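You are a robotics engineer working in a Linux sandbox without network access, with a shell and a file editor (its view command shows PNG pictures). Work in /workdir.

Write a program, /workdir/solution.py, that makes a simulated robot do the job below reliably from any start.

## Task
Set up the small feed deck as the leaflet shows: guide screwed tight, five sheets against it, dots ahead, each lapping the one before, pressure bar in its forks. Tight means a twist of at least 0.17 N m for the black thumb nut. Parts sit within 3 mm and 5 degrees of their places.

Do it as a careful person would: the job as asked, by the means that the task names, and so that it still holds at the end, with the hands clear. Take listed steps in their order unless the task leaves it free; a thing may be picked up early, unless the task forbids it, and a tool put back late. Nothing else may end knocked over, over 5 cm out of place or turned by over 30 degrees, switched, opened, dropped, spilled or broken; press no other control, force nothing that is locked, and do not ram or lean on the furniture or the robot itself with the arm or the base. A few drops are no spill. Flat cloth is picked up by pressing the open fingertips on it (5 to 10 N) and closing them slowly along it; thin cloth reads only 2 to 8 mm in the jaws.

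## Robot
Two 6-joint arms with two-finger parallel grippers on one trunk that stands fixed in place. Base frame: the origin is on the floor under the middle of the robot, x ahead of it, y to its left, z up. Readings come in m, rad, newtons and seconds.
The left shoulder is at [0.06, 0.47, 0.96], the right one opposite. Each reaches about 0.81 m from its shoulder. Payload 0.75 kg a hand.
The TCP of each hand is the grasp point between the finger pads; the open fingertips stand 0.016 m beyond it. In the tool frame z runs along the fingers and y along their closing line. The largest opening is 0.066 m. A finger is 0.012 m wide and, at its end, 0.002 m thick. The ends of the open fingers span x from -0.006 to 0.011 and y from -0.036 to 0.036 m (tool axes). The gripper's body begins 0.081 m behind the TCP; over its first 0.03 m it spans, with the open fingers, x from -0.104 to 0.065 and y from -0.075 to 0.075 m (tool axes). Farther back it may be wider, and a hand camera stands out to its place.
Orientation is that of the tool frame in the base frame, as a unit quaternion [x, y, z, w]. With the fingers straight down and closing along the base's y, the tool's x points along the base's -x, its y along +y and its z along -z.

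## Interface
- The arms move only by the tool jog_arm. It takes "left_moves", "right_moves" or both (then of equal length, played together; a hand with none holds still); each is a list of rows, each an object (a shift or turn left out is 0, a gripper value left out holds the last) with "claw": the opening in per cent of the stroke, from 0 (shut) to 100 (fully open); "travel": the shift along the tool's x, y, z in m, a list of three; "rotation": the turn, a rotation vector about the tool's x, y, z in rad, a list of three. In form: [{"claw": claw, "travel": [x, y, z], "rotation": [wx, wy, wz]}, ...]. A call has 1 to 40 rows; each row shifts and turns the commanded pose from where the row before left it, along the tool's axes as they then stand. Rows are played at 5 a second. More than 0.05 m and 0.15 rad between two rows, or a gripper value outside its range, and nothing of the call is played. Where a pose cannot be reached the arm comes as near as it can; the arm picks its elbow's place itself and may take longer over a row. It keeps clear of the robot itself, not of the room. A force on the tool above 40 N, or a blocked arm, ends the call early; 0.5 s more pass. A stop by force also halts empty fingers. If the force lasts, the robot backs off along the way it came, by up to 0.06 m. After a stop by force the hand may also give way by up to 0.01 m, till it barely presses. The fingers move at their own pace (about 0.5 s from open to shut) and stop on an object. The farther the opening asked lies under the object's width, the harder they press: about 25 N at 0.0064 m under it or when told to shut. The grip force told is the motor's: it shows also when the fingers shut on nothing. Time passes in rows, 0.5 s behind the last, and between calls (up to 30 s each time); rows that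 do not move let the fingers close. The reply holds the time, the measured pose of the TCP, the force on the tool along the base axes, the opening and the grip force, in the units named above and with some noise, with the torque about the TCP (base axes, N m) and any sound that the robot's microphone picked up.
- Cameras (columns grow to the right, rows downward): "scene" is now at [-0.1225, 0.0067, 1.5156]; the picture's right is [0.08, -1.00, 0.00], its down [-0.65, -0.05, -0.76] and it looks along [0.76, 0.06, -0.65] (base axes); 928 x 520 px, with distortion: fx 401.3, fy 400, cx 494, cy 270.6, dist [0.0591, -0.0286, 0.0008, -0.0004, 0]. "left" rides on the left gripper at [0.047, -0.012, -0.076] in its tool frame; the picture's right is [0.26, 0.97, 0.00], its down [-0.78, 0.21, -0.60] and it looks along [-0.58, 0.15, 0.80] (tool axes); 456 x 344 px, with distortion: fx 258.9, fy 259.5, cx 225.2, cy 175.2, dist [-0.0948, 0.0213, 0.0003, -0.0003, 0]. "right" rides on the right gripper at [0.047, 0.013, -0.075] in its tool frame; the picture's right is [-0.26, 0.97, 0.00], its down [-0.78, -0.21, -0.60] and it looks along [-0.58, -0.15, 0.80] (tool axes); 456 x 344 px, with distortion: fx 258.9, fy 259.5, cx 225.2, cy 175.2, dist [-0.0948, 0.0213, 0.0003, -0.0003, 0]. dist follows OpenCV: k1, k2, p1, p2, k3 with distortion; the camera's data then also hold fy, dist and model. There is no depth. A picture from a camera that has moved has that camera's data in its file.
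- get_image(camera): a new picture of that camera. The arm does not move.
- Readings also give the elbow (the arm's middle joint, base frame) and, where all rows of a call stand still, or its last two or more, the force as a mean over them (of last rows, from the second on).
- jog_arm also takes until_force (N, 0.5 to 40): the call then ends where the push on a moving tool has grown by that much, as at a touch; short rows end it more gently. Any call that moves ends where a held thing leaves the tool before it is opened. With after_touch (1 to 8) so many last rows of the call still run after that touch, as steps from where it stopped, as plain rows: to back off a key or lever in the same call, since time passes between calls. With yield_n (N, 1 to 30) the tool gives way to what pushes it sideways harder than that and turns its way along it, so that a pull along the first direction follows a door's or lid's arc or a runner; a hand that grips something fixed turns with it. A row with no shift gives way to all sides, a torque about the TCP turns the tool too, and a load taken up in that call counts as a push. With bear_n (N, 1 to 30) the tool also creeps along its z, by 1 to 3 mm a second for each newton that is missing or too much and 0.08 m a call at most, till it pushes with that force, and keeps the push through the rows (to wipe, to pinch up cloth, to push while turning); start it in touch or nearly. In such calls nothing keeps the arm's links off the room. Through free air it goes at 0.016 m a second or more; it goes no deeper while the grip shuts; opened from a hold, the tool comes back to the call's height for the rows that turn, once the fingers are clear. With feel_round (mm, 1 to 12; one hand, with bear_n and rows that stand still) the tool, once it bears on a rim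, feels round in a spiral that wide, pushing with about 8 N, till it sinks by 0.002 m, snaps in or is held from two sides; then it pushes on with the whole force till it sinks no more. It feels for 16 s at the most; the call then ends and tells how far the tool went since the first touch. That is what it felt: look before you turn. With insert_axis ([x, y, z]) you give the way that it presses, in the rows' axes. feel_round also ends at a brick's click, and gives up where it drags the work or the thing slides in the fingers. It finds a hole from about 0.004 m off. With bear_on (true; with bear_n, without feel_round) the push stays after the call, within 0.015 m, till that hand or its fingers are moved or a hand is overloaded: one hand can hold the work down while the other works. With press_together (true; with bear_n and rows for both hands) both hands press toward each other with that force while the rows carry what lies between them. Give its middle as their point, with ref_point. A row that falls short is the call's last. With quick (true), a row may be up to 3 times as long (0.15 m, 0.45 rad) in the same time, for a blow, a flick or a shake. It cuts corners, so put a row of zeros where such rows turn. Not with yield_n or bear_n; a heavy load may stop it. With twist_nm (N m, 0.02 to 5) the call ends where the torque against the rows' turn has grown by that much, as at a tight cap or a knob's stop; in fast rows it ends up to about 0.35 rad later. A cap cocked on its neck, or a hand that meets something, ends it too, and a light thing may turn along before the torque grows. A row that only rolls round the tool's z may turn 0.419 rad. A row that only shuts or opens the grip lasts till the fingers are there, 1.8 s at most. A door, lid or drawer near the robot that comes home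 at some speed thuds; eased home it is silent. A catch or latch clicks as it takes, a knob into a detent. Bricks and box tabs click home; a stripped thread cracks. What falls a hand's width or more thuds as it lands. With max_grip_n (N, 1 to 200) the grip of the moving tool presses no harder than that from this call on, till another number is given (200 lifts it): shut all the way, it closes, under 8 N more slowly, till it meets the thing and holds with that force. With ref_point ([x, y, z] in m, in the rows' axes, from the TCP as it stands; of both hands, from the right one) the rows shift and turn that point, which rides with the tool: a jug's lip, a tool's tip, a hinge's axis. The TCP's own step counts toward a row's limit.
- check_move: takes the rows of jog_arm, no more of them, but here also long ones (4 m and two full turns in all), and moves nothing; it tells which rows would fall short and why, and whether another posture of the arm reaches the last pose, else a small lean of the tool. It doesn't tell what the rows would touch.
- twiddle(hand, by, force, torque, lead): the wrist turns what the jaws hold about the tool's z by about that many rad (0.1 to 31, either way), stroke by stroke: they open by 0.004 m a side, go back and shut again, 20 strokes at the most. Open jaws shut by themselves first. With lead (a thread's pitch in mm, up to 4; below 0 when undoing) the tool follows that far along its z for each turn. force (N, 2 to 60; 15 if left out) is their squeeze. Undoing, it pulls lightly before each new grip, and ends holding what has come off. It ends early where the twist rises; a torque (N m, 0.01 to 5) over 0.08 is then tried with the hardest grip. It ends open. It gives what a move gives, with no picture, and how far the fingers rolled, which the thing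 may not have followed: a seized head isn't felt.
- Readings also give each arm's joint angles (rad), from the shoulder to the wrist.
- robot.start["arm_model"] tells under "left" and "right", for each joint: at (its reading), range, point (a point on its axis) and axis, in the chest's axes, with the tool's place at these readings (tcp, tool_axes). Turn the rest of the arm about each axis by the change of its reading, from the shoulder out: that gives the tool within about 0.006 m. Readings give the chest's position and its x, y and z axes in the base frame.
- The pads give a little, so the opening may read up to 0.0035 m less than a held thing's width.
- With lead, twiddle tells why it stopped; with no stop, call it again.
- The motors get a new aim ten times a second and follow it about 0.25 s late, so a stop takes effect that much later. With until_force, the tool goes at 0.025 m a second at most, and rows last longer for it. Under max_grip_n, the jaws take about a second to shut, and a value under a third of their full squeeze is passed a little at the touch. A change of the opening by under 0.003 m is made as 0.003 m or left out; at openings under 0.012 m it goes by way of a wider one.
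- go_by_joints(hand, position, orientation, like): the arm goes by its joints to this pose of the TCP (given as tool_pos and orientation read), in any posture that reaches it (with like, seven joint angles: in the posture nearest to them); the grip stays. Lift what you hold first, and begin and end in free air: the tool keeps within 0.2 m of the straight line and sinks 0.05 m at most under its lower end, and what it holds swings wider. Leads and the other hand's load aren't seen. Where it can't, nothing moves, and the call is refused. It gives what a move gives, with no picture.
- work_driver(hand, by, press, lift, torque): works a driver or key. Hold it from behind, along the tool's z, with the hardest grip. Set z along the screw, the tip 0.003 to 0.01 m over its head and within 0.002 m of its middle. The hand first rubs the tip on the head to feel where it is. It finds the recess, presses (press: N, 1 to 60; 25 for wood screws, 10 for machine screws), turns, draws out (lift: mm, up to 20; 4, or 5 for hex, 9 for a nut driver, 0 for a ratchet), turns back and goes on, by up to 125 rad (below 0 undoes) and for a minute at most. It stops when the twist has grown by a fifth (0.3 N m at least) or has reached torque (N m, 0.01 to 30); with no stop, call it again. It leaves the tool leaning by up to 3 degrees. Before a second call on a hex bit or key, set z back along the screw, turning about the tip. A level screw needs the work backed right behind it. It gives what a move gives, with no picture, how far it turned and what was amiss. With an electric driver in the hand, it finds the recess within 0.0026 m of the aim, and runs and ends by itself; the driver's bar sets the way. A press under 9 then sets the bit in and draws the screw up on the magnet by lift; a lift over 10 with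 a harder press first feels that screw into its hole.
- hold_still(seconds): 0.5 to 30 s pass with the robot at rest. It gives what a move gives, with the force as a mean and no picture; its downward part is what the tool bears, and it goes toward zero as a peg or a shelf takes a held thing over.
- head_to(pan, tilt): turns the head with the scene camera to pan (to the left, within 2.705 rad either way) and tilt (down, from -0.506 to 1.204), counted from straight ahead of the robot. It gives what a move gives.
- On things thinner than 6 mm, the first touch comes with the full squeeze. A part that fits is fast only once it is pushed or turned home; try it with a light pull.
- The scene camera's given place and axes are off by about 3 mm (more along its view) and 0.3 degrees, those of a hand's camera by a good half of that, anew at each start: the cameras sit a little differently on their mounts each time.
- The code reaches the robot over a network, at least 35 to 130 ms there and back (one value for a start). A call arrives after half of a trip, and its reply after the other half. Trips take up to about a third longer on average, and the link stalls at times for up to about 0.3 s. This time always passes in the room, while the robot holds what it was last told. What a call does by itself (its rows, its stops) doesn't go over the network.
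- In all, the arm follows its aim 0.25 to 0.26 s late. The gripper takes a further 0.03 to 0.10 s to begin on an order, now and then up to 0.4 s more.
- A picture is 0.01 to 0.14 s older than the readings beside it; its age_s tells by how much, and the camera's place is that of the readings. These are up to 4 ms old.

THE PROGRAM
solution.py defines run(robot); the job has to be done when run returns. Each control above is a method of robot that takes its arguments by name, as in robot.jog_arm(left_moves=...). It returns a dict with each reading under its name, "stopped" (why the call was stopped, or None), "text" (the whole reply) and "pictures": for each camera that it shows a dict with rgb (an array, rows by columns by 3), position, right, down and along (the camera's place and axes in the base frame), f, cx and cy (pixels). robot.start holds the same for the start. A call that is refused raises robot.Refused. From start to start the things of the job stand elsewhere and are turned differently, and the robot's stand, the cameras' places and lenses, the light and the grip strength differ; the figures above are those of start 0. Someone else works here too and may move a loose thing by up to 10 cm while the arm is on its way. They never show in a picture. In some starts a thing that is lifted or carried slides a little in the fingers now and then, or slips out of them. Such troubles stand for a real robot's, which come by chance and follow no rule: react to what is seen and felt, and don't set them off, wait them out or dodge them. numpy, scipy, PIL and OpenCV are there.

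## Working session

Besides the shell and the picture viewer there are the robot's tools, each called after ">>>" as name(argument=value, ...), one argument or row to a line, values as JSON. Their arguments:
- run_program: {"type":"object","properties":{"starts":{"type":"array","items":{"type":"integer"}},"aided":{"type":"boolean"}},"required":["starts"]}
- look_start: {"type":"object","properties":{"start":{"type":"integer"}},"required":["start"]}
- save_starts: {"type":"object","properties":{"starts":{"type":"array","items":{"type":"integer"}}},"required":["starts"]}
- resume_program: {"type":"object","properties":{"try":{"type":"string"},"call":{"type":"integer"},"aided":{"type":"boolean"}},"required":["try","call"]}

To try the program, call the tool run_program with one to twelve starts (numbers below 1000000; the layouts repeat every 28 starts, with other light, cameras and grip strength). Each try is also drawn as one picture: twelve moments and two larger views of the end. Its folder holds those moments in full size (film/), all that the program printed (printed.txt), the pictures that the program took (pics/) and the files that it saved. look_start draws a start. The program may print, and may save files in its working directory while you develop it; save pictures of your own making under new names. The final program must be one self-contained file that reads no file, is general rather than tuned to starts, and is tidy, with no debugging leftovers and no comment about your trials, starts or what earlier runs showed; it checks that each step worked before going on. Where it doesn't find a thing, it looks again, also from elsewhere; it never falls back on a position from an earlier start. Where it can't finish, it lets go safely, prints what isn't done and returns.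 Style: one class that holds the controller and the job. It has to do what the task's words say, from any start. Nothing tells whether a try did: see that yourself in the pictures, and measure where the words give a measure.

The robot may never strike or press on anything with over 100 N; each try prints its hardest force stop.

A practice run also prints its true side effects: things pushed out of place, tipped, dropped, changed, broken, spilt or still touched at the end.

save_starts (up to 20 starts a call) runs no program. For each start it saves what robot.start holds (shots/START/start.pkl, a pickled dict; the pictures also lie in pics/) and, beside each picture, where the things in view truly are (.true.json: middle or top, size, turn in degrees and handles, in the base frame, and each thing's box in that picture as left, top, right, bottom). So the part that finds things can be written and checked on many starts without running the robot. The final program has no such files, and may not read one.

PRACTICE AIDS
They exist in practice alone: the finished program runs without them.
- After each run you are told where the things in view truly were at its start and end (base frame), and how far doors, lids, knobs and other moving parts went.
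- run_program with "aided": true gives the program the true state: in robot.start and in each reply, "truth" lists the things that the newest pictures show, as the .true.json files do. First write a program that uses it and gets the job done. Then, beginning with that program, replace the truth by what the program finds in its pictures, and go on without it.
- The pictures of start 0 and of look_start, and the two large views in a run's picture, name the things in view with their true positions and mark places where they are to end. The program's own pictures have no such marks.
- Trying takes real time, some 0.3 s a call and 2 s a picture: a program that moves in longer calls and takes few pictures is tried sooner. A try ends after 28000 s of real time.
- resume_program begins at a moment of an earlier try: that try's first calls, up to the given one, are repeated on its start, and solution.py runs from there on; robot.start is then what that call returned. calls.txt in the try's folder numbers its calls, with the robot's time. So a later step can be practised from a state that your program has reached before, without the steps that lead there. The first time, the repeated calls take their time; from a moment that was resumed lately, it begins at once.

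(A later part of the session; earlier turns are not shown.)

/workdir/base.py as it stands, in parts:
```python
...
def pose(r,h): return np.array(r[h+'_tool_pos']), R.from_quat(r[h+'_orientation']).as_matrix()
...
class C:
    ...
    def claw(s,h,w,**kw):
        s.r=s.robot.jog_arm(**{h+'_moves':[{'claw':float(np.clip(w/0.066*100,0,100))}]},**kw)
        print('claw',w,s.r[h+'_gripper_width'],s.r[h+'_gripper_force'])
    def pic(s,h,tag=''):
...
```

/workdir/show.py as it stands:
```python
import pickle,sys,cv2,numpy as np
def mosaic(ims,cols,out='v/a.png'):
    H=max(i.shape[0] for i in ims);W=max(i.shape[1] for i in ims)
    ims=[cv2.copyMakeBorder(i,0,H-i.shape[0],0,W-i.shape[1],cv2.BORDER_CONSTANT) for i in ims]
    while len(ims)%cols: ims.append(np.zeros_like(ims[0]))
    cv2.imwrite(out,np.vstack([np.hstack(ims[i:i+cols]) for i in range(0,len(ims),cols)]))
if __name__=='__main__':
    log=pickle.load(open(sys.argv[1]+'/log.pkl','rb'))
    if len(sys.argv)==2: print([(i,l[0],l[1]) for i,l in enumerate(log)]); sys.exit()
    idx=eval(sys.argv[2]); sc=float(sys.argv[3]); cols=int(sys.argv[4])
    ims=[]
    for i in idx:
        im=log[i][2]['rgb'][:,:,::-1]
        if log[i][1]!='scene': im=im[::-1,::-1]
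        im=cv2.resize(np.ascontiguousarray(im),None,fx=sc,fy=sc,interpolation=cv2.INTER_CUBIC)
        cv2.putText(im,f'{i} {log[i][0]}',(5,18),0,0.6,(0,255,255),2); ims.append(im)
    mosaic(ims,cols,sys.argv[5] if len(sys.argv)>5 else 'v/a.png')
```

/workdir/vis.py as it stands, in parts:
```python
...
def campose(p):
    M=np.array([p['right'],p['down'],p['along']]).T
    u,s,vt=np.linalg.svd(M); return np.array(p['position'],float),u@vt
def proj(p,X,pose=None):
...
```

View /workdir/v/a.png

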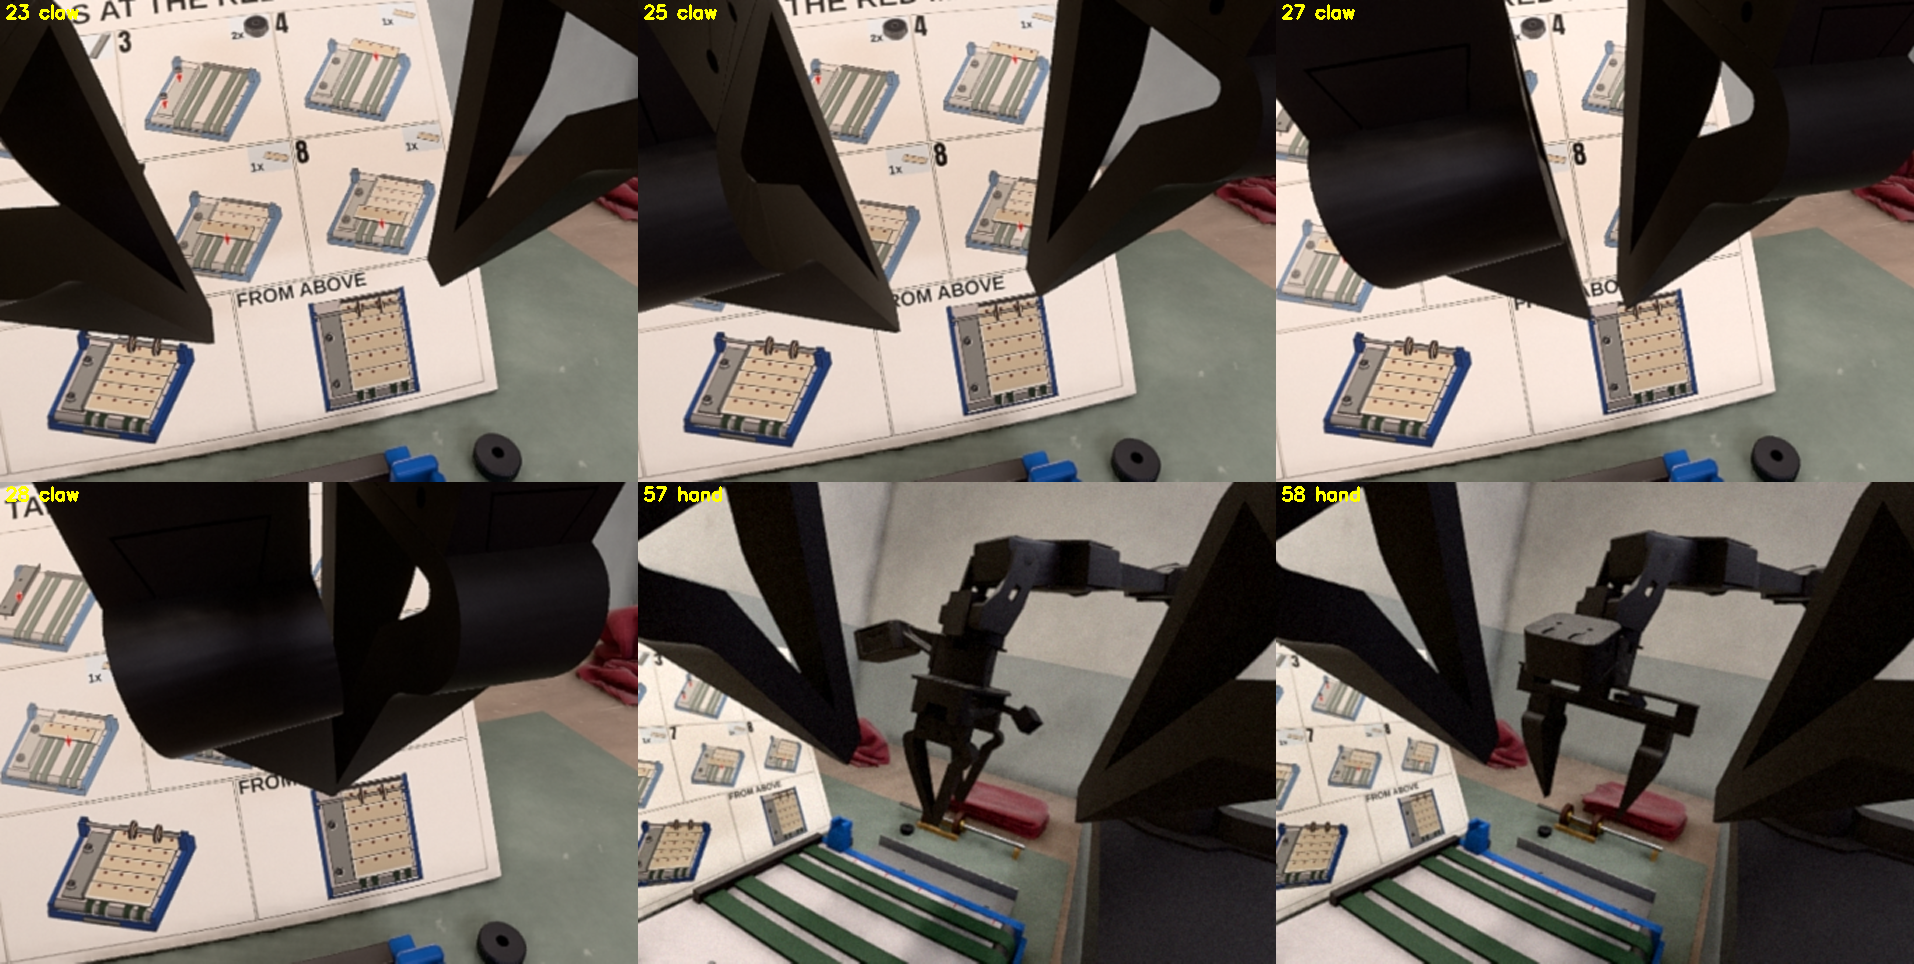

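```bash
cd /workdir
python3 -c "
from vis import *
from show import mosaic
log=pickle.load(open('runs/006_start17/log.pkl','rb'))
ims=[]
for i in (23,25,26,27):
    im=log[i][2]['rgb'][:,:,::-1].copy(); im=(255*(im/255.)**0.6).astype(np.uint8)
    im=cv2.resize(im,None,fx=2,fy=2,interpolation=cv2.INTER_CUBIC)
    for u in range(0,456,40):
        cv2.putText(im,str(u),(u*2,12),0,0.4,(0,255,255),1)
        for v in range(0,344,40): cv2.circle(im,(2*u,2*v),2,(0,255,0),-1); cv2.putText(im,str(v),(0,2*v),0,0.4,(0,255,255),1)
    ims.append(im)
mosaic(ims,2)
for h,i in (('right',23),('left',51)):
    p=log[i][2]; r=log[i][3]; c,M=campose(p); Q=R.from_quat(r[h+'_orientation']).as_matrix()
    print(h,(c-r[h+'_tool_pos'])@Q,Q.T@M)
"
```

```text
right [ 0.0473  0.0123 -0.076 ] [[-0.2552 -0.776  -0.5768]
 [ 0.9669 -0.204  -0.1533]
 [ 0.0013 -0.5968  0.8024]]
left [ 0.0469 -0.012  -0.0758] [[ 0.2573 -0.7757 -0.5763]
 [ 0.9663  0.2063  0.1538]
 [-0.0004 -0.5965  0.8026]]
```

View /workdir/v/a.png

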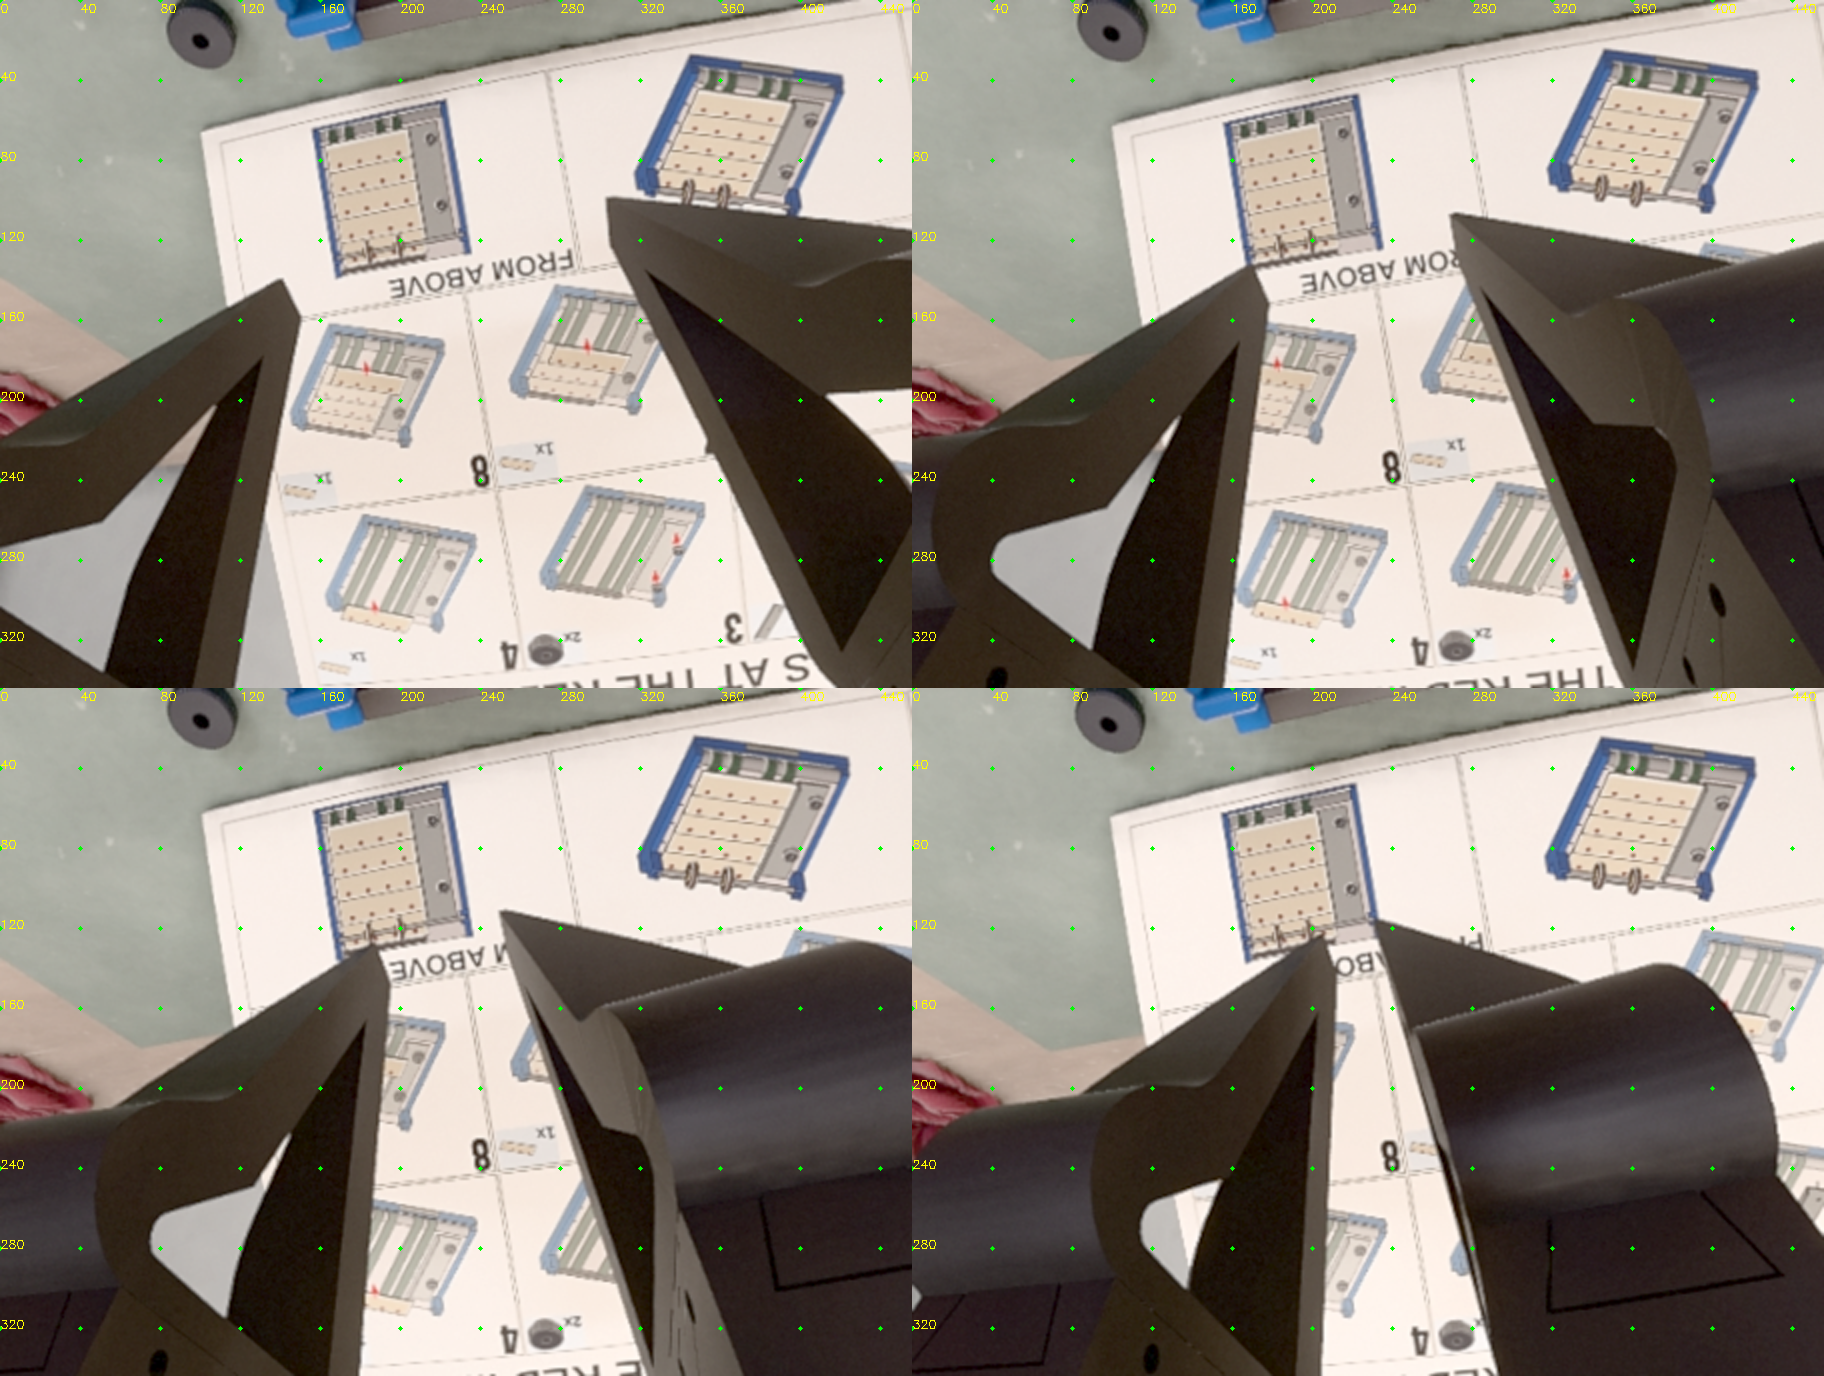

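```bash
cd /workdir; python3 -c "
from vis import *
log=pickle.load(open('runs/006_start17/log.pkl','rb'))
p=log[23][2]; r=log[23][3]; c,M=campose(p); Q=R.from_quat(r['right_orientation']).as_matrix()
c=(c-r['right_tool_pos'])@Q; M=Q.T@M
K=np.array([[p['f'],0,p['cx']],[0,p['fy'],p['cy']],[0,0,1]])
def ray(uv): return M@np.r_[cv2.undistortPoints(np.array([[uv]],float),K,p['dist']).ravel(),1]
def tri(obs):
    A=np.zeros((3,3));b=np.zeros(3)
    for uv,y in obs:
        d=ray(uv);d/=np.linalg.norm(d);P=np.eye(3)-np.outer(d,d);A+=P;b+=P@(c-[0,y/1000,0])
    return np.linalg.solve(A,b)*1000
def pl(uv,y): d=ray(uv); return (c+d*(y/1000-c[1])/d[1])*1000
print('A+',tri([((303.5,98.5),33),((269.5,106.5),20),((250.5,111.5),12.5),((231,116),5)]))
print('A-',tri([((141,140),-33),((170,132),-20),((187,128),-12.5),((206,123),-5)]))
print('B-',tri([((150,159),-33),((178,152),-20),((195,148),-12.5),((212,144),-5)]))
print('back edge',pl((117,344),-33),pl((154,344),-20),pl((179,344),-12.5),pl((415,344),33))
print('knuckle in+',tri([((353,149),20),((302,160),12.5),((251,170),5)]))
print('knuckle out+',tri([((425,127),12.5),((372,138),5)]))
print('knuckle base+',tri([((400,248),20),((340,260),12.5),((278,270),5)]))
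print('hole',tri([((42,339),-20),((79,337),-12.5),((120,335),-5)]))
print('inner',tri([((52,260),-33),((97,253),-20),((125,249),-12.5),((155,245),-5)]))
print('front edge',pl((0,222),-33),pl((456,114),33),pl((400,143),33), pl((330,158),20))
"
```

```text
A+ [ 7.0126 -1.0876 17.5722]
A- [ 6.763  -1.4654 17.0668]
B- [-2.8296 -1.6515 17.0624]
back edge [-15.4197 -33.     -51.3695] [-11.0867 -20.     -53.6344] [ -8.1874 -12.5    -55.1402] [-10.8605  33.     -59.3234]
knuckle in+ [ 24.596    5.2679 -44.6201]
knuckle out+ [ 25.7407  22.9056 -44.616 ]
knuckle base+ [ 17.9072   6.4204 -57.4117]
hole [ 10.8724  -8.9637 -60.3284]
inner [  7.0969  -9.3225 -40.0086]
front edge [ 27.0805 -33.     -47.6551] [ 31.6905  33.     -52.1503] [ 22.8365  33.     -43.1937] [ 28.4728  20.     -50.8154]
```

```bash
cd /workdir; cat > core.py <<'EOF'
from types import SimpleNamespace

import cv2
import numpy as np
from scipy.spatial.transform import Rotation

MM = 0.001
UP = np.array([0.0, 0.0, 1.0])


# ---------------------------------------------------------------- poses (4 x 4 matrices)

def turn(vector):
    return Rotation.from_rotvec(vector).as_matrix()


def turn_of(matrix):
    return Rotation.from_matrix(matrix[:3, :3]).as_rotvec()


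def about(axis, angle):
    return turn(np.eye(3)['xyz'.index(axis)] * angle)


def frame(position=(0, 0, 0), axes=np.eye(3)):
    pose = np.eye(4)
    pose[:3, :3], pose[:3, 3] = axes, position
    return pose


def inverse(pose):
    return frame(-pose[:3, :3].T @ pose[:3, 3], pose[:3, :3].T)


def carry(pose, points):
    return np.asarray(points) @ pose[:3, :3].T + pose[:3, 3]


def nudged(pose, step, pivot):
    """The pose shifted by step[:3] and turned by step[3:] about a point, all in the outer axes."""
    axes = turn(step[3:])
    return frame(pivot + step[:3] - axes @ pivot, axes) @ pose


def gap(pose, target):
    """Shift and turn, in the outer axes, that take a pose to a target."""
    return np.r_[target[:3, 3] - pose[:3, 3], turn_of(target[:3, :3] @ pose[:3, :3].T)]


def yaw_of(pose):
    return np.arctan2(pose[1, 0], pose[0, 0])


def unit(vectors):
    return vectors / np.maximum(np.linalg.norm(vectors, axis=-1, keepdims=True), 1e-12)


# ---------------------------------------------------------------- shapes and their edges

def box(x, y, z, stuff):
    low, high = np.sort(np.array([x, y, z], float)).T * MM
    return SimpleNamespace(low=low, high=high, axis=None, stuff=stuff)


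def rod(axis, middle, radius, span, stuff):
    """A cylinder along one of the axes; middle holds its other two coordinates."""
    limits = [(m - radius, m + radius) for m in middle]
    limits.insert(axis, span)
    solid = box(*limits, stuff)
    solid.axis = axis
    return solid


def edges_of(solid, eye, spacing):
    """Points along the edges and the outline of a solid, with their directions."""
    points, tangents = [], []
    size, middle = solid.high - solid.low, (solid.high + solid.low) / 2

    def line(start, axis):
        count = int(size[axis] / spacing + 0.37) + 1
        along = np.eye(3)[axis]
        points.append(start + np.outer(((np.arange(count) + 0.5) / count - 0.5) * size[axis], along))
        tangents.append(np.tile(along, (count, 1)))

    if solid.axis is None:
        for axis in range(3):
            for signs in ((1, 1), (1, -1), (-1, 1), (-1, -1)):
                line(middle + np.insert(signs, axis, 0) * size / 2, axis)
    else:
        u, v, w = np.roll(np.eye(3), -solid.axis - 1, 0)
        radius = size @ u / 2
        count = int(9 * radius / spacing + 0.37) + 8
        angles = np.arange(count)[:, None] * 2 * np.pi / count
        for side in (-0.5, 0.5):
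            points.append(middle + side * size * w + radius * (np.cos(angles) * u + np.sin(angles) * v))
            tangents.append(np.cos(angles) * v - np.sin(angles) * u)
        a, b = (eye - middle) @ u, (eye - middle) @ v
        for side in (-1, 1):
            angle = np.arctan2(b, a) + side * np.arccos(min(1.0, radius / max(np.hypot(a, b), 1e-9)))
            line(middle + radius * (np.cos(angle) * u + np.sin(angle) * v), solid.axis)
    return np.vstack(points), np.vstack(tangents)


def cast(bodies, eye, rays):
    """For each ray the nearest hit: distance, number of the solid, and how much its face looks up."""
    nearest = np.full(len(rays), np.inf)
    which, rise = np.full(len(rays), -1), np.zeros(len(rays))
    number = 0
    for solids, pose in bodies:
        origin, local = carry(inverse(pose), eye), rays @ pose[:3, :3]
        local = np.where(np.abs(local) < 1e-9, 1e-9, local)
        for solid in solids:
            first, second = (solid.low - origin) / local, (solid.high - origin) / local
            enter, leave = np.minimum(first, second), np.maximum(first, second)
            hit = np.flatnonzero((enter.max(1) < np.minimum(leave.min(1), nearest)) & (leave.min(1) > 0))
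            enter, leave, ray = enter[hit], leave[hit], local[hit]
            if solid.axis is None:
                near, far = enter.max(1), leave.min(1)
                normal = -np.sign(ray) * (enter == near[:, None])
            else:
                across = 1 - np.eye(3)[solid.axis]
                offset, flat = (origin - (solid.low + solid.high) / 2) * across, ray * across
                radius = ((solid.high - solid.low) * across).max() / 2
                a, b = (flat ** 2).sum(1), flat @ offset
                root = np.sqrt(np.maximum(b * b - a * (offset @ offset - radius ** 2), 0))
                mantle = (-b - root) / a
                near, far = np.maximum(mantle, enter[:, solid.axis]), np.minimum((root - b) / a, leave[:, solid.axis])
                normal = np.where((near == mantle)[:, None], (offset + near[:, None] * flat) / radius,
                                  -np.sign(ray) * (1 - across))
            real = (near < far) & (near < nearest[hit]) & (near > 0)
            hit = hit[real]
            nearest[hit], which[hit], rise[hit] = near[real], number, normal[real] @ pose[2, :3]
            number += 1
    return nearest, which, rise


# ---------------------------------------------------------------- pictures

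# Two convex pieces that cover a finger: x, distance outward from the pad, z (tool axes, mm).
FINGER = ([(7, 0, 17), (-5, 0, 17), (7, 2, 17), (-5, 2, 17), (27, 0, -47), (25, 19, -45), (-17, 0, -66), (-17, 20, -66)],
          [(25, 2, -43), (25, 27, -43), (30, 2, -50), (30, 27, -50), (24, 2, -62), (24, 27, -62), (-15, 2, -66),
           (-15, 27, -66)])


def make_view(picture, pose=None):
    """A picture with its lens and the camera's pose (x to the right, y down, z ahead)."""
    if pose is None:
        axes = np.array([picture['right'], picture['down'], picture['along']]).T
        pose = frame(picture['position'], Rotation.from_matrix(axes).as_matrix())
    rgb = np.asarray(picture['rgb'], np.float32)
    return SimpleNamespace(rgb=rgb, smooth=cv2.GaussianBlur(rgb, (0, 0), 0.6), pose=pose, hidden=[],
                           focal=np.array([picture['f'], picture.get('fy', picture['f'])]),
                           centre=np.array([picture['cx'], picture['cy']]),
                           dist=np.asarray(picture.get('dist', np.zeros(5)), float))


def hide_fingers(view, mount, opening):
    """Marks the part of a hand camera's picture that the fingers take up."""
    for piece in FINGER:
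        for side in (-1, 1):
            corners = np.array(piece) * MM
            corners[:, 1] = side * (corners[:, 1] + opening / 2)
            local = carry(inverse(mount), corners)
            hull = cv2.convexHull(np.float32(local[:, :2] / np.maximum(local[:, 2:], 0.003)))[:, 0]
            sides = unit(np.roll(hull, -1, 0) - hull)
            outward = np.c_[sides[:, 1], -sides[:, 0]]
            view.hidden.append((outward, (outward * hull).sum(1)))


def lens(view, flat):
    """Pixels of points on the camera's plane z = 1."""
    k1, k2, p1, p2, k3 = view.dist
    x, y = flat[..., 0], flat[..., 1]
    r2 = np.minimum(x * x + y * y, 3.0)
    gain = 1 + r2 * (k1 + r2 * (k2 + r2 * k3))
    bent = np.stack([x * gain + 2 * p1 * x * y + p2 * (r2 + 2 * x * x),
                     y * gain + p1 * (r2 + 2 * y * y) + 2 * p2 * x * y], -1)
    return bent * view.focal + view.centre


def flatten(view, points):
    local = carry(inverse(view.pose), points)
    return local[..., :2] / np.maximum(local[..., 2:], 1e-4)


def project(view, points):
    return lens(view, flatten(view, points))


def in_sight(view, points, margin=4):
    flat = flatten(view, points)
    pixels = lens(view, flat)
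    seen = (np.all((pixels > margin) & (pixels < np.array(view.rgb.shape[1::-1]) - 1 - margin), -1)
            & ((flat ** 2).sum(-1) < 2.6))
    for outward, limits in view.hidden:
        seen &= (flat @ outward.T - limits).max(-1) > (margin + 2) / view.focal[0]
    return seen


def sample(image, pixels):
    spots = np.float32(pixels).reshape(len(pixels), -1, 2)
    values = cv2.remap(image, spots[..., 0], spots[..., 1], cv2.INTER_LINEAR, borderMode=cv2.BORDER_REPLICATE)
    return values.reshape(pixels.shape[:-1] + image.shape[2:])


def expected_edges(view, fitted, others, spacing):
    """The edges of some bodies that should show in a view, with the colours on their two sides."""
    eye, bodies = view.pose[:3, 3], fitted + others
    parts, number = [], 0
    for solids, pose in fitted:
        local_eye = carry(inverse(pose), eye)
        for solid in solids:
            points, tangents = edges_of(solid, local_eye, spacing)
            parts.append((carry(pose, points), tangents @ pose[:3, :3].T, np.full(len(points), number),
                          np.arange(len(points))))
            number += 1
    points, tangents, owner, index = (np.concatenate(column) for column in zip(*parts))
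    keep = in_sight(view, points)
    points, tangents, owner, index = points[keep], tangents[keep], owner[keep], index[keep]
    rays, distance = unit(points - eye), np.linalg.norm(points - eye, axis=1)
    across = unit(np.cross(tangents, rays))
    depth, which, rise = (a.reshape(2, -1) for a in cast(
        bodies, eye, np.vstack([rays + across * 0.9 / view.focal[0], rays - across * 0.9 / view.focal[0]])))
    palette = np.array([COLOURS[s.stuff] for solids, _ in bodies for s in solids] + [COLOURS['any']], float)
    colours = palette[which] * (0.62 + 0.38 * np.clip(rise, 0, 1))[..., None]
    slack = 8 * distance / view.focal[0]
    keep = (np.any((which == owner) & (np.abs(depth - distance) < slack), 0) & np.all(depth > distance - slack, 0)
            & (np.linalg.norm(np.log(colours[0] / colours[1]), axis=1) > 0.4)
            & (np.linalg.norm(np.cross(tangents, rays), axis=1) > 0.25))
    points, tangents, across = points[keep], tangents[keep], across[keep]
    pixels = project(view, points)
    along = unit(project(view, points + 1e-4 * tangents) - pixels)
    normals = np.c_[-along[:, 1], along[:, 0]]
    normals *= np.sign(((project(view, points + 1e-4 * across) - pixels) * normals).sum(1))[:, None]
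    return SimpleNamespace(points=points, pixels=pixels, normals=normals, outer=colours[0][keep],
                           inner=colours[1][keep], owner=owner[keep], index=index[keep])


def likeness(ratio, wanted):
    """How well a step in log colour fits the expected one, from 0 to 1."""
    size, wanted_size = np.linalg.norm(ratio, axis=-1), np.linalg.norm(wanted, axis=-1)
    cosine = (ratio * wanted).sum(-1) / np.maximum(size * wanted_size, 1e-6)
    share = size / wanted_size
    return np.clip((cosine - 0.6) / 0.3, 0, 1) * np.clip(np.minimum(2.2 * share - 0.2, 4.5 - share), 0, 1)


def find_edges(view, edges, reach):
    """How far along its normal each expected edge lies in the picture, and how sure that is."""
    steps = np.arange(-reach - 2, reach + 2.1, 0.5)
    along = np.c_[-edges.normals[:, 1], edges.normals[:, 0]]
    lines = edges.pixels[:, None] + steps[:, None] * edges.normals[:, None]
    profile = sum(sample(view.smooth, lines + side * along[:, None]) for side in (-0.8, 0, 0.8)) / 3
    wanted = np.log((edges.outer + 8) / (edges.inner + 8))[:, None]
    fit = likeness(np.log((profile[:, 6:] + 8) / (profile[:, :-6] + 8)), wanted)[:, 1:-1]
    slope = np.einsum('nkc,nc->nk', profile[:, 4:-2] - profile[:, 2:-4], unit(edges.outer - edges.inner))
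    before, here, after = slope[:, :-2], slope[:, 1:-1], slope[:, 2:]
    steps = steps[4:-4]
    score = fit * ((here >= before) & (here > after) & (here > 1.5))
    strength = here * score
    score = score * np.sqrt(np.maximum(strength, 0) / np.maximum(strength.max(1, keepdims=True), 1e-6))
    best = np.argmax(score * (1 - 0.5 * (steps / reach) ** 2), 1)
    pick = np.arange(len(best)), best
    shift = 0.25 * (before[pick] - after[pick]) / np.minimum(before[pick] - 2 * here[pick] + after[pick], -1e-6)
    return steps[best] + np.clip(shift, -0.25, 0.25), score[pick]


def edge_slopes(view, edges, pivot):
    """How each edge moves along its normal when its body is shifted, or turned about a point."""
    pull = np.stack([((project(view, edges.points + 1e-5 * axis) - edges.pixels) * edges.normals).sum(1) / 1e-5
                     for axis in np.eye(3)], 1)
    return np.c_[pull, np.cross(edges.points - pivot, pull)]


def edge_votes(view, edges, places, width):
    """For each set of places of the expected edges, how well the picture agrees with it."""
    image = np.log(cv2.GaussianBlur(view.rgb, (0, 0), 0.5 * width) + 8)
    wanted = np.log((edges.outer + 8) / (edges.inner + 8))
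    votes = []
    for chunk in np.array_split(places, 1 + len(places) // 2000):
        ratio = sample(image, chunk + width * edges.normals) - sample(image, chunk - width * edges.normals)
        size = np.linalg.norm(wanted, axis=1)
        votes.append(np.mean(np.clip(1 - np.linalg.norm(ratio - 0.8 * wanted, axis=-1) / (0.8 * size), 0, 1), 1))
    return np.concatenate(votes)


def fit_edges(view, fitted, others, pivot, spread, reaches=(6, 4, 2.5, 2), spacing=3 * MM, step=None, along=False):
    """The shift and turn about a point that lay the edges of some bodies onto those in the picture.

    spread is the covariance of that step before the picture is taken into account. With along,
    the other bodies move too, as when it is the camera whose pose is in doubt.
    """
    step = np.zeros(6) if step is None else step.copy()
    stiffness = np.linalg.inv(spread)
    result = SimpleNamespace(step=step, spread=spread, share=0.0, count=0, rms=9.0)
    for reach in reaches:
        moved, rest = ([(solids, nudged(pose, step, pivot)) for solids, pose in group] for group in (fitted, others))
        edges = expected_edges(view, moved, rest if along else others, spacing)
        if len(edges.points) < 8:
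            return result
        offsets, sureness = find_edges(view, edges, reach)
        slopes = edge_slopes(view, edges, pivot + step[:3])
        change = np.zeros(6)
        for scale in reach * np.array([1.2, 0.9, 0.7, 0.6, 0.5]):
            misses = offsets - slopes @ change
            weights = sureness / (1 + (misses / (0.6 * scale)) ** 2) ** 2
            weights = weights / (0.5 ** 2 * max(1.0, weights.sum() / 40))
            firmness = slopes.T @ (slopes * weights[:, None]) + stiffness
            change = np.linalg.solve(firmness, slopes.T @ (weights * offsets) - stiffness @ step)
        step = np.r_[step[:3] + change[:3], turn_of(turn(change[3:]) @ turn(step[3:]))]
    misses = offsets - slopes @ change
    good = (sureness > 0.25) & (np.abs(misses) < 1.2)
    return SimpleNamespace(step=step, spread=np.linalg.inv(firmness), share=good.mean(), count=int(good.sum()),
                           rms=np.sqrt(np.mean(misses[good] ** 2)) if good.any() else 9.0,
                           edges=edges, misses=misses, good=good, offsets=offsets)


def search_aim(view, fitted, others, degrees, spacing=6 * MM):
    """The turn about the camera that lays some bodies roughly onto the picture."""
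    edges = expected_edges(view, fitted, others, spacing)
    if len(edges.points) < 8:
        return np.zeros(3)
    few = np.linspace(0, len(edges.points) - 1, min(260, len(edges.points))).astype(int)
    edges = SimpleNamespace(**{name: values[few] for name, values in vars(edges).items()})
    sweeps = [np.radians(np.arange(-int(degrees / pace), int(degrees / pace) + 1) * pace) for pace in (0.7, 0.7, 1.8)]
    turns = np.stack(np.meshgrid(*sweeps), -1).reshape(-1, 3)
    turns = turns[np.linalg.norm(turns, axis=1) < np.radians(degrees) * 1.15]
    local = np.float32(carry(inverse(view.pose), edges.points)) @ np.float32(turn(turns)).transpose(0, 2, 1)
    votes = edge_votes(view, edges, lens(view, local[..., :2] / local[..., 2:]), 3.0)
    return view.pose[:3, :3] @ turns[np.argmax(votes * (1 - 0.1 * (turns ** 2).sum(1) / np.radians(degrees) ** 2))]
EOF
cat > models.py <<'EOF'
import core
from core import *
core.COLOURS=COLOURS = dict(bed=(215, 205, 200), belt=(58, 80, 50), blue=(22, 80, 160), stop=(66, 58, 56), mat=(108, 120, 102),
    steel=(95, 92, 88), red=(195, 60, 55), alu=(160, 155, 150), nut=(42, 40, 40), white=(240, 236, 228), cream=(230, 208, 172),
    dot=(145, 35, 32), rubber=(75, 42, 32), brass=(170, 128, 50), any=(np.nan,)*3)
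P0=dict(zb=34,zt=37,zr=36,ri=118,ro=130,b0=42,bw=20,b1=10,b2=-50,b3=-82,sx=134,sy0=46,sy1=-114,sz=44,sx1=145,bx1=145,bx0=-115,
  rx0=-135,rx1=145,fx0=100,fx1=122,fy0=113,fy1=130,fz=62,fz2=76,stx0=50,stx1=-75,sty=90,stz=50,str_=3,m0=76,md=45,my=-108,pg=4.5,pw=5,cbz=12,cbx=-145)
def deck(p):
    p=SimpleNamespace(**p)
    S=[box((p.bx0,p.bx1),(-p.ri,p.ri),(20,p.zb),'bed')]
    for b in (p.b0,p.b1,p.b2,p.b3): S.append(box((-122,p.sx),(b,b-p.bw),(p.zb,p.zt),'belt'))
    S.append(box((p.sx,p.sx1),(p.sy0,p.sy1),(p.zb,p.sz),'stop'))
    for s in (1,-1):
        S.append(box((p.rx0,p.rx1),(s*p.ri,s*p.ro),(0,p.zr),'blue'))
        S.append(box((p.fx0,p.fx1),(s*p.fy0,s*p.fy1),(p.zb,p.fz2),'blue'))
    for x in (p.stx0,p.stx1): S.append(rod(2,(x,p.sty),p.str_,(p.zb,p.stz),'steel'))
    for i in range(5): S.append(box((p.m0-i*p.md-0.8,p.m0-i*p.md+0.8),(p.my,-p.ri),(p.zb,p.zb+0.05),'red'))
    S.append(rod(1,(-124,p.zb-11),11,(-p.ri,p.ri),'any'))
    S.append(box((p.cbx,p.rx0),(-p.ro,p.ro),(0,p.cbz),'blue'))
    return S
MAT=[box((-175,385),(-400,400),(-6,0),'mat')]
EOF
cat > dbg.py <<'EOF'
from core import *
import pickle
from show import mosaic
np.set_printoptions(suppress=True,precision=2,linewidth=200)
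def toolpose(r,h): return frame(r[h+'_tool_pos'],Rotation.from_quat(r[h+'_orientation']).as_matrix())
def logview(l):
    v=make_view(l[2]); h=l[1]
    if h!='scene':
        v.tool=toolpose(l[3],h); v.mount=inverse(v.tool)@v.pose
        hide_fingers(v,v.mount,l[3][h+'_gripper_width'])
    return v
def draw(v,res,sc=2,flip=True,mask=False,txt=''):
    im=cv2.resize(np.uint8(v.rgb[:,:,::-1]),None,fx=sc,fy=sc,interpolation=cv2.INTER_CUBIC)
    if mask:
        g=np.stack(np.meshgrid(np.arange(-1,1,0.02),np.arange(-0.8,0.8,0.02)),-1).reshape(-1,2)
        X=carry(v.pose,np.c_[g,np.ones(len(g))])
        for u in project(v,X[~in_sight(v,X)]): cv2.circle(im,tuple(int(a) for a in (u+0.5)*sc),1,(0,255,255),-1)
    for r in (res if isinstance(res,list) else [res]):
        if r is None or not hasattr(r,'edges'): continue
        e=r.edges
        for u,n,g,o,m in zip(e.pixels,e.normals,r.good,r.offsets,r.misses):
            u=u+n*(o-m)
            cv2.circle(im,tuple(int(a*16) for a in (u+0.5)*sc-0.5),12,(0,255,0) if g else (0,0,255),-1,cv2.LINE_AA,4)
    if flip: im=np.ascontiguousarray(im[::-1,::-1])
    cv2.putText(im,txt,(5,18),0,0.6,(0,255,255),2)
    return im
EOF
cat > t1.py <<'EOF'
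from dbg import *
from models import *
import time
log=pickle.load(open('runs/006_start17/log.pkl','rb'))
D=frame([0.377,0,0.736]); S=deck(P0); ims=[]
for i in list(range(0,23))+list(range(29,51)):
    v=logview(log[i]); t=time.time()
    eye=v.pose[:3,3]
    w=search_aim(v,[(S,D)],[(MAT,D)],8 if i else 1.5); t1=time.time()
    r=fit_edges(v,[(S,D)],[(MAT,D)],eye,np.diag([0.01]*3+[0.07]*3)**2,reaches=(10,8,6,4,2.5,2),step=np.r_[0,0,0,w],along=True)
    print(i,np.degrees(w),r.step[:3]*1000,np.degrees(r.step[3:]),'%.2f %d %.2f'%(r.share,r.count,r.rms),'%.2f %.2f'%(t1-t,time.time()-t1))
    ims.append(draw(v,r,1.4,mask=i in(1,29),txt=str(i)))
mosaic([ims[i] for i in (1,2,3,4,5,6,23,24,25)],3)
EOF
python3 t1.py
```

```text
0 [0. 0. 0.] [6.18 0.66 4.28] [ 0.    0.36 -0.07] 0.88 2474 0.33 0.06 0.43
1 [-0.32  1.49 -3.62] [ 1.45 -1.41  4.04] [-0.3   2.22 -2.61] 0.83 1470 0.55 0.28 0.33
2 [-1.23  2.18 -2.3 ] [ 3.2  -4.29  2.6 ] [-0.55  2.84 -2.44] 0.83 1359 0.60 0.15 0.28
3 [ 1.33  0.32 -4.35] [2.38 0.75 5.95] [ 0.09  1.99 -3.54] 0.84 869 0.50 0.16 0.25
4 [-1.52  1.07 -2.96] [ 4.69 -3.56  6.72] [ 0.33  1.14 -3.41] 0.77 1023 0.48 0.17 0.29
5 [ 0.63  0.9  -4.08] [ 2.07 -1.38  4.56] [ 0.5   1.9  -3.34] 0.87 1101 0.49 0.16 0.21
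6 [-1.24  2.1  -2.66] [-0.03 -3.55  3.07] [ 0.14  2.7  -2.67] 0.74 770 0.48 0.17 0.20
7 [-0.36  0.77 -3.29] [ 8.27 -2.3   5.95] [ 0.18  2.41 -3.49] 0.81 1022 0.48 0.19 0.25
8 [-1.08  2.63 -2.23] [-2.36 -2.22  2.04] [-0.66  2.49 -2.5 ] 0.69 918 0.42 0.17 0.26
9 [-1.08  1.86 -2.64] [ 0.05 -9.92  4.54] [ 1.25  2.36 -2.61] 0.85 1224 0.38 0.18 0.26
10 [-0.39  0.88 -2.59] [ 4.24 -0.74  5.4 ] [-0.29  2.77 -2.97] 0.90 747 0.49 0.16 0.18
11 [ 0.38  1.16 -3.73] [0.82 1.17 5.56] [-0.52  1.77 -3.4 ] 0.84 746 0.48 0.18 0.17
12 [ 1.02  2.35 -2.63] [-1.85  3.06  7.36] [-0.67  2.62 -2.83] 0.79 1037 0.45 0.16 0.24
13 [-1.18 -0.03 -2.4 ] [ 1.71 -2.31  4.58] [-0.3   0.68 -2.93] 0.86 1371 0.46 0.16 0.30
14 [ 0.17  0.23 -3.91] [ 0.49 -4.74  3.14] [ 1.33  0.22 -3.39] 0.86 1219 0.51 0.16 0.28
15 [ 0.34  1.4  -3.65] [ 1.34 -0.34  4.64] [ 0.23  1.55 -3.35] 0.85 733 0.47 0.15 0.19
16 [ 0.11  1.64 -3.56] [ 0.37 -1.03  2.79] [ 0.01  1.28 -3.21] 0.84 1316 0.59 0.16 0.27
17 [-1.37 -0.91 -2.33] [ 1.01 -4.26  5.04] [ 0.34  0.73 -2.86] 0.83 863 0.51 0.15 0.23
18 [-0.45  0.85 -2.18] [ 2.42 -0.23  5.59] [-0.23  2.42 -3.05] 0.77 1031 0.48 0.17 0.27
19 [-0.87  1.12 -2.27] [-0.88 -3.62  3.9 ] [ 0.25  1.35 -2.91] 0.84 982 0.53 0.17 0.21
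20 [-1.83  1.08 -2.26] [ 1.06 -5.1   4.13] [-0.11  1.17 -2.6 ] 0.89 1383 0.49 0.16 0.27
21 [-1.7   2.46 -3.62] [ 3.36 -8.79  9.4 ] [ 2.27  1.16 -3.47] 0.80 948 0.50 0.18 0.30
22 [-0.37  0.09 -2.83] [ 3.04 -1.99  5.98] [ 0.5   1.65 -3.35] 0.80 1071 0.54 0.18 0.24
29 [ 0.28  0.44 -2.33] [0.96 5.37 1.47] [-1.44  1.13 -1.99] 0.87 1123 0.45 0.16 0.24
30 [-2.33  0.35 -0.89] [2.72 0.37 1.33] [-2.45 -0.14 -1.81] 0.76 1046 0.51 0.19 0.27
31 [-2.47  1.21 -0.51] [-0.12  3.7  -0.73] [-3.27  1.45 -1.26] 0.89 610 0.42 0.11 0.12
32 [ 0.31  0.34 -1.74] [-0.13  4.44  0.88] [-1.   -0.56 -1.6 ] 0.92 820 0.49 0.11 0.12
33 [-1.34  0.46 -1.31] [-2.78 10.15  4.64] [-4.16 -0.27 -1.28] 0.90 795 0.34 0.13 0.13
34 [ 1.06  0.73 -1.44] [-1.01  7.79  1.39] [-1.4   0.75 -1.79] 0.87 758 0.45 0.12 0.13
35 [ 0.64  0.45 -1.62] [1.02 6.52 1.55] [-1.    0.34 -1.51] 0.73 1075 0.48 0.12 0.18
36 [-0.09  2.59 -2.2 ] [-0.39  3.19 -1.08] [-0.96  3.01 -2.09] 0.83 1189 0.50 0.12 0.19
37 [ 0.14  2.51 -1.42] [1.71 1.64 1.29] [-0.02  2.42 -2.3 ] 0.80 1182 0.51 0.12 0.18
38 [-0.93  0.86 -2.56] [-3.06  1.21  0.59] [-1.32  2.05 -2.13] 0.77 1281 0.51 0.12 0.19
39 [-1.    2.48 -2.89] [-0.14  2.   -2.2 ] [-1.94  2.07 -2.14] 0.83 1249 0.53 0.12 0.20
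40 [-1.97  1.47 -1.51] [3.   2.   0.14] [-2.25  1.62 -2.59] 0.73 838 0.51 0.17 0.15
41 [-1.91 -0.16 -1.11] [7.75 4.93 1.06] [-2.4   0.89 -2.13] 0.79 1082 0.53 0.13 0.24
42 [-0.59  0.01 -2.31] [2.79 5.47 3.29] [-2.03  1.07 -1.89] 0.81 894 0.55 0.15 0.14
43 [ 0.94  3.08 -2.37] [ 1.14  3.81 -1.75] [-0.59  3.   -1.94] 0.78 955 0.48 0.12 0.17
44 [-2.63  0.29 -2.46] [-1.21 -2.32  6.61] [-1.03  0.63 -2.  ] 0.76 855 0.51 0.12 0.17
45 [-1.61  2.04 -1.05] [ 3.02  3.08 -0.33] [-2.05  2.47 -2.06] 0.87 835 0.45 0.12 0.14
46 [-1.07  1.02 -1.65] [-3.88  2.48  3.69] [-0.74  0.15 -1.61] 0.75 953 0.52 0.12 0.17
47 [-1.07  1.22 -1.51] [0.69 0.81 2.09] [-1.02  0.69 -1.87] 0.76 1099 0.51 0.15 0.18
48 [-0.7   0.06 -2.28] [2.4  3.08 2.69] [-1.71  0.93 -2.09] 0.81 1174 0.52 0.12 0.20
49 [ 1.21  2.58 -2.31] [-3.18  8.69  3.63] [-1.81  2.17 -2.44] 0.83 637 0.43 0.11 0.12
50 [-0.3   1.06 -1.43] [-2.22  8.43  5.14] [-3.25  1.17 -2.35] 0.89 620 0.45 0.11 0.12
```

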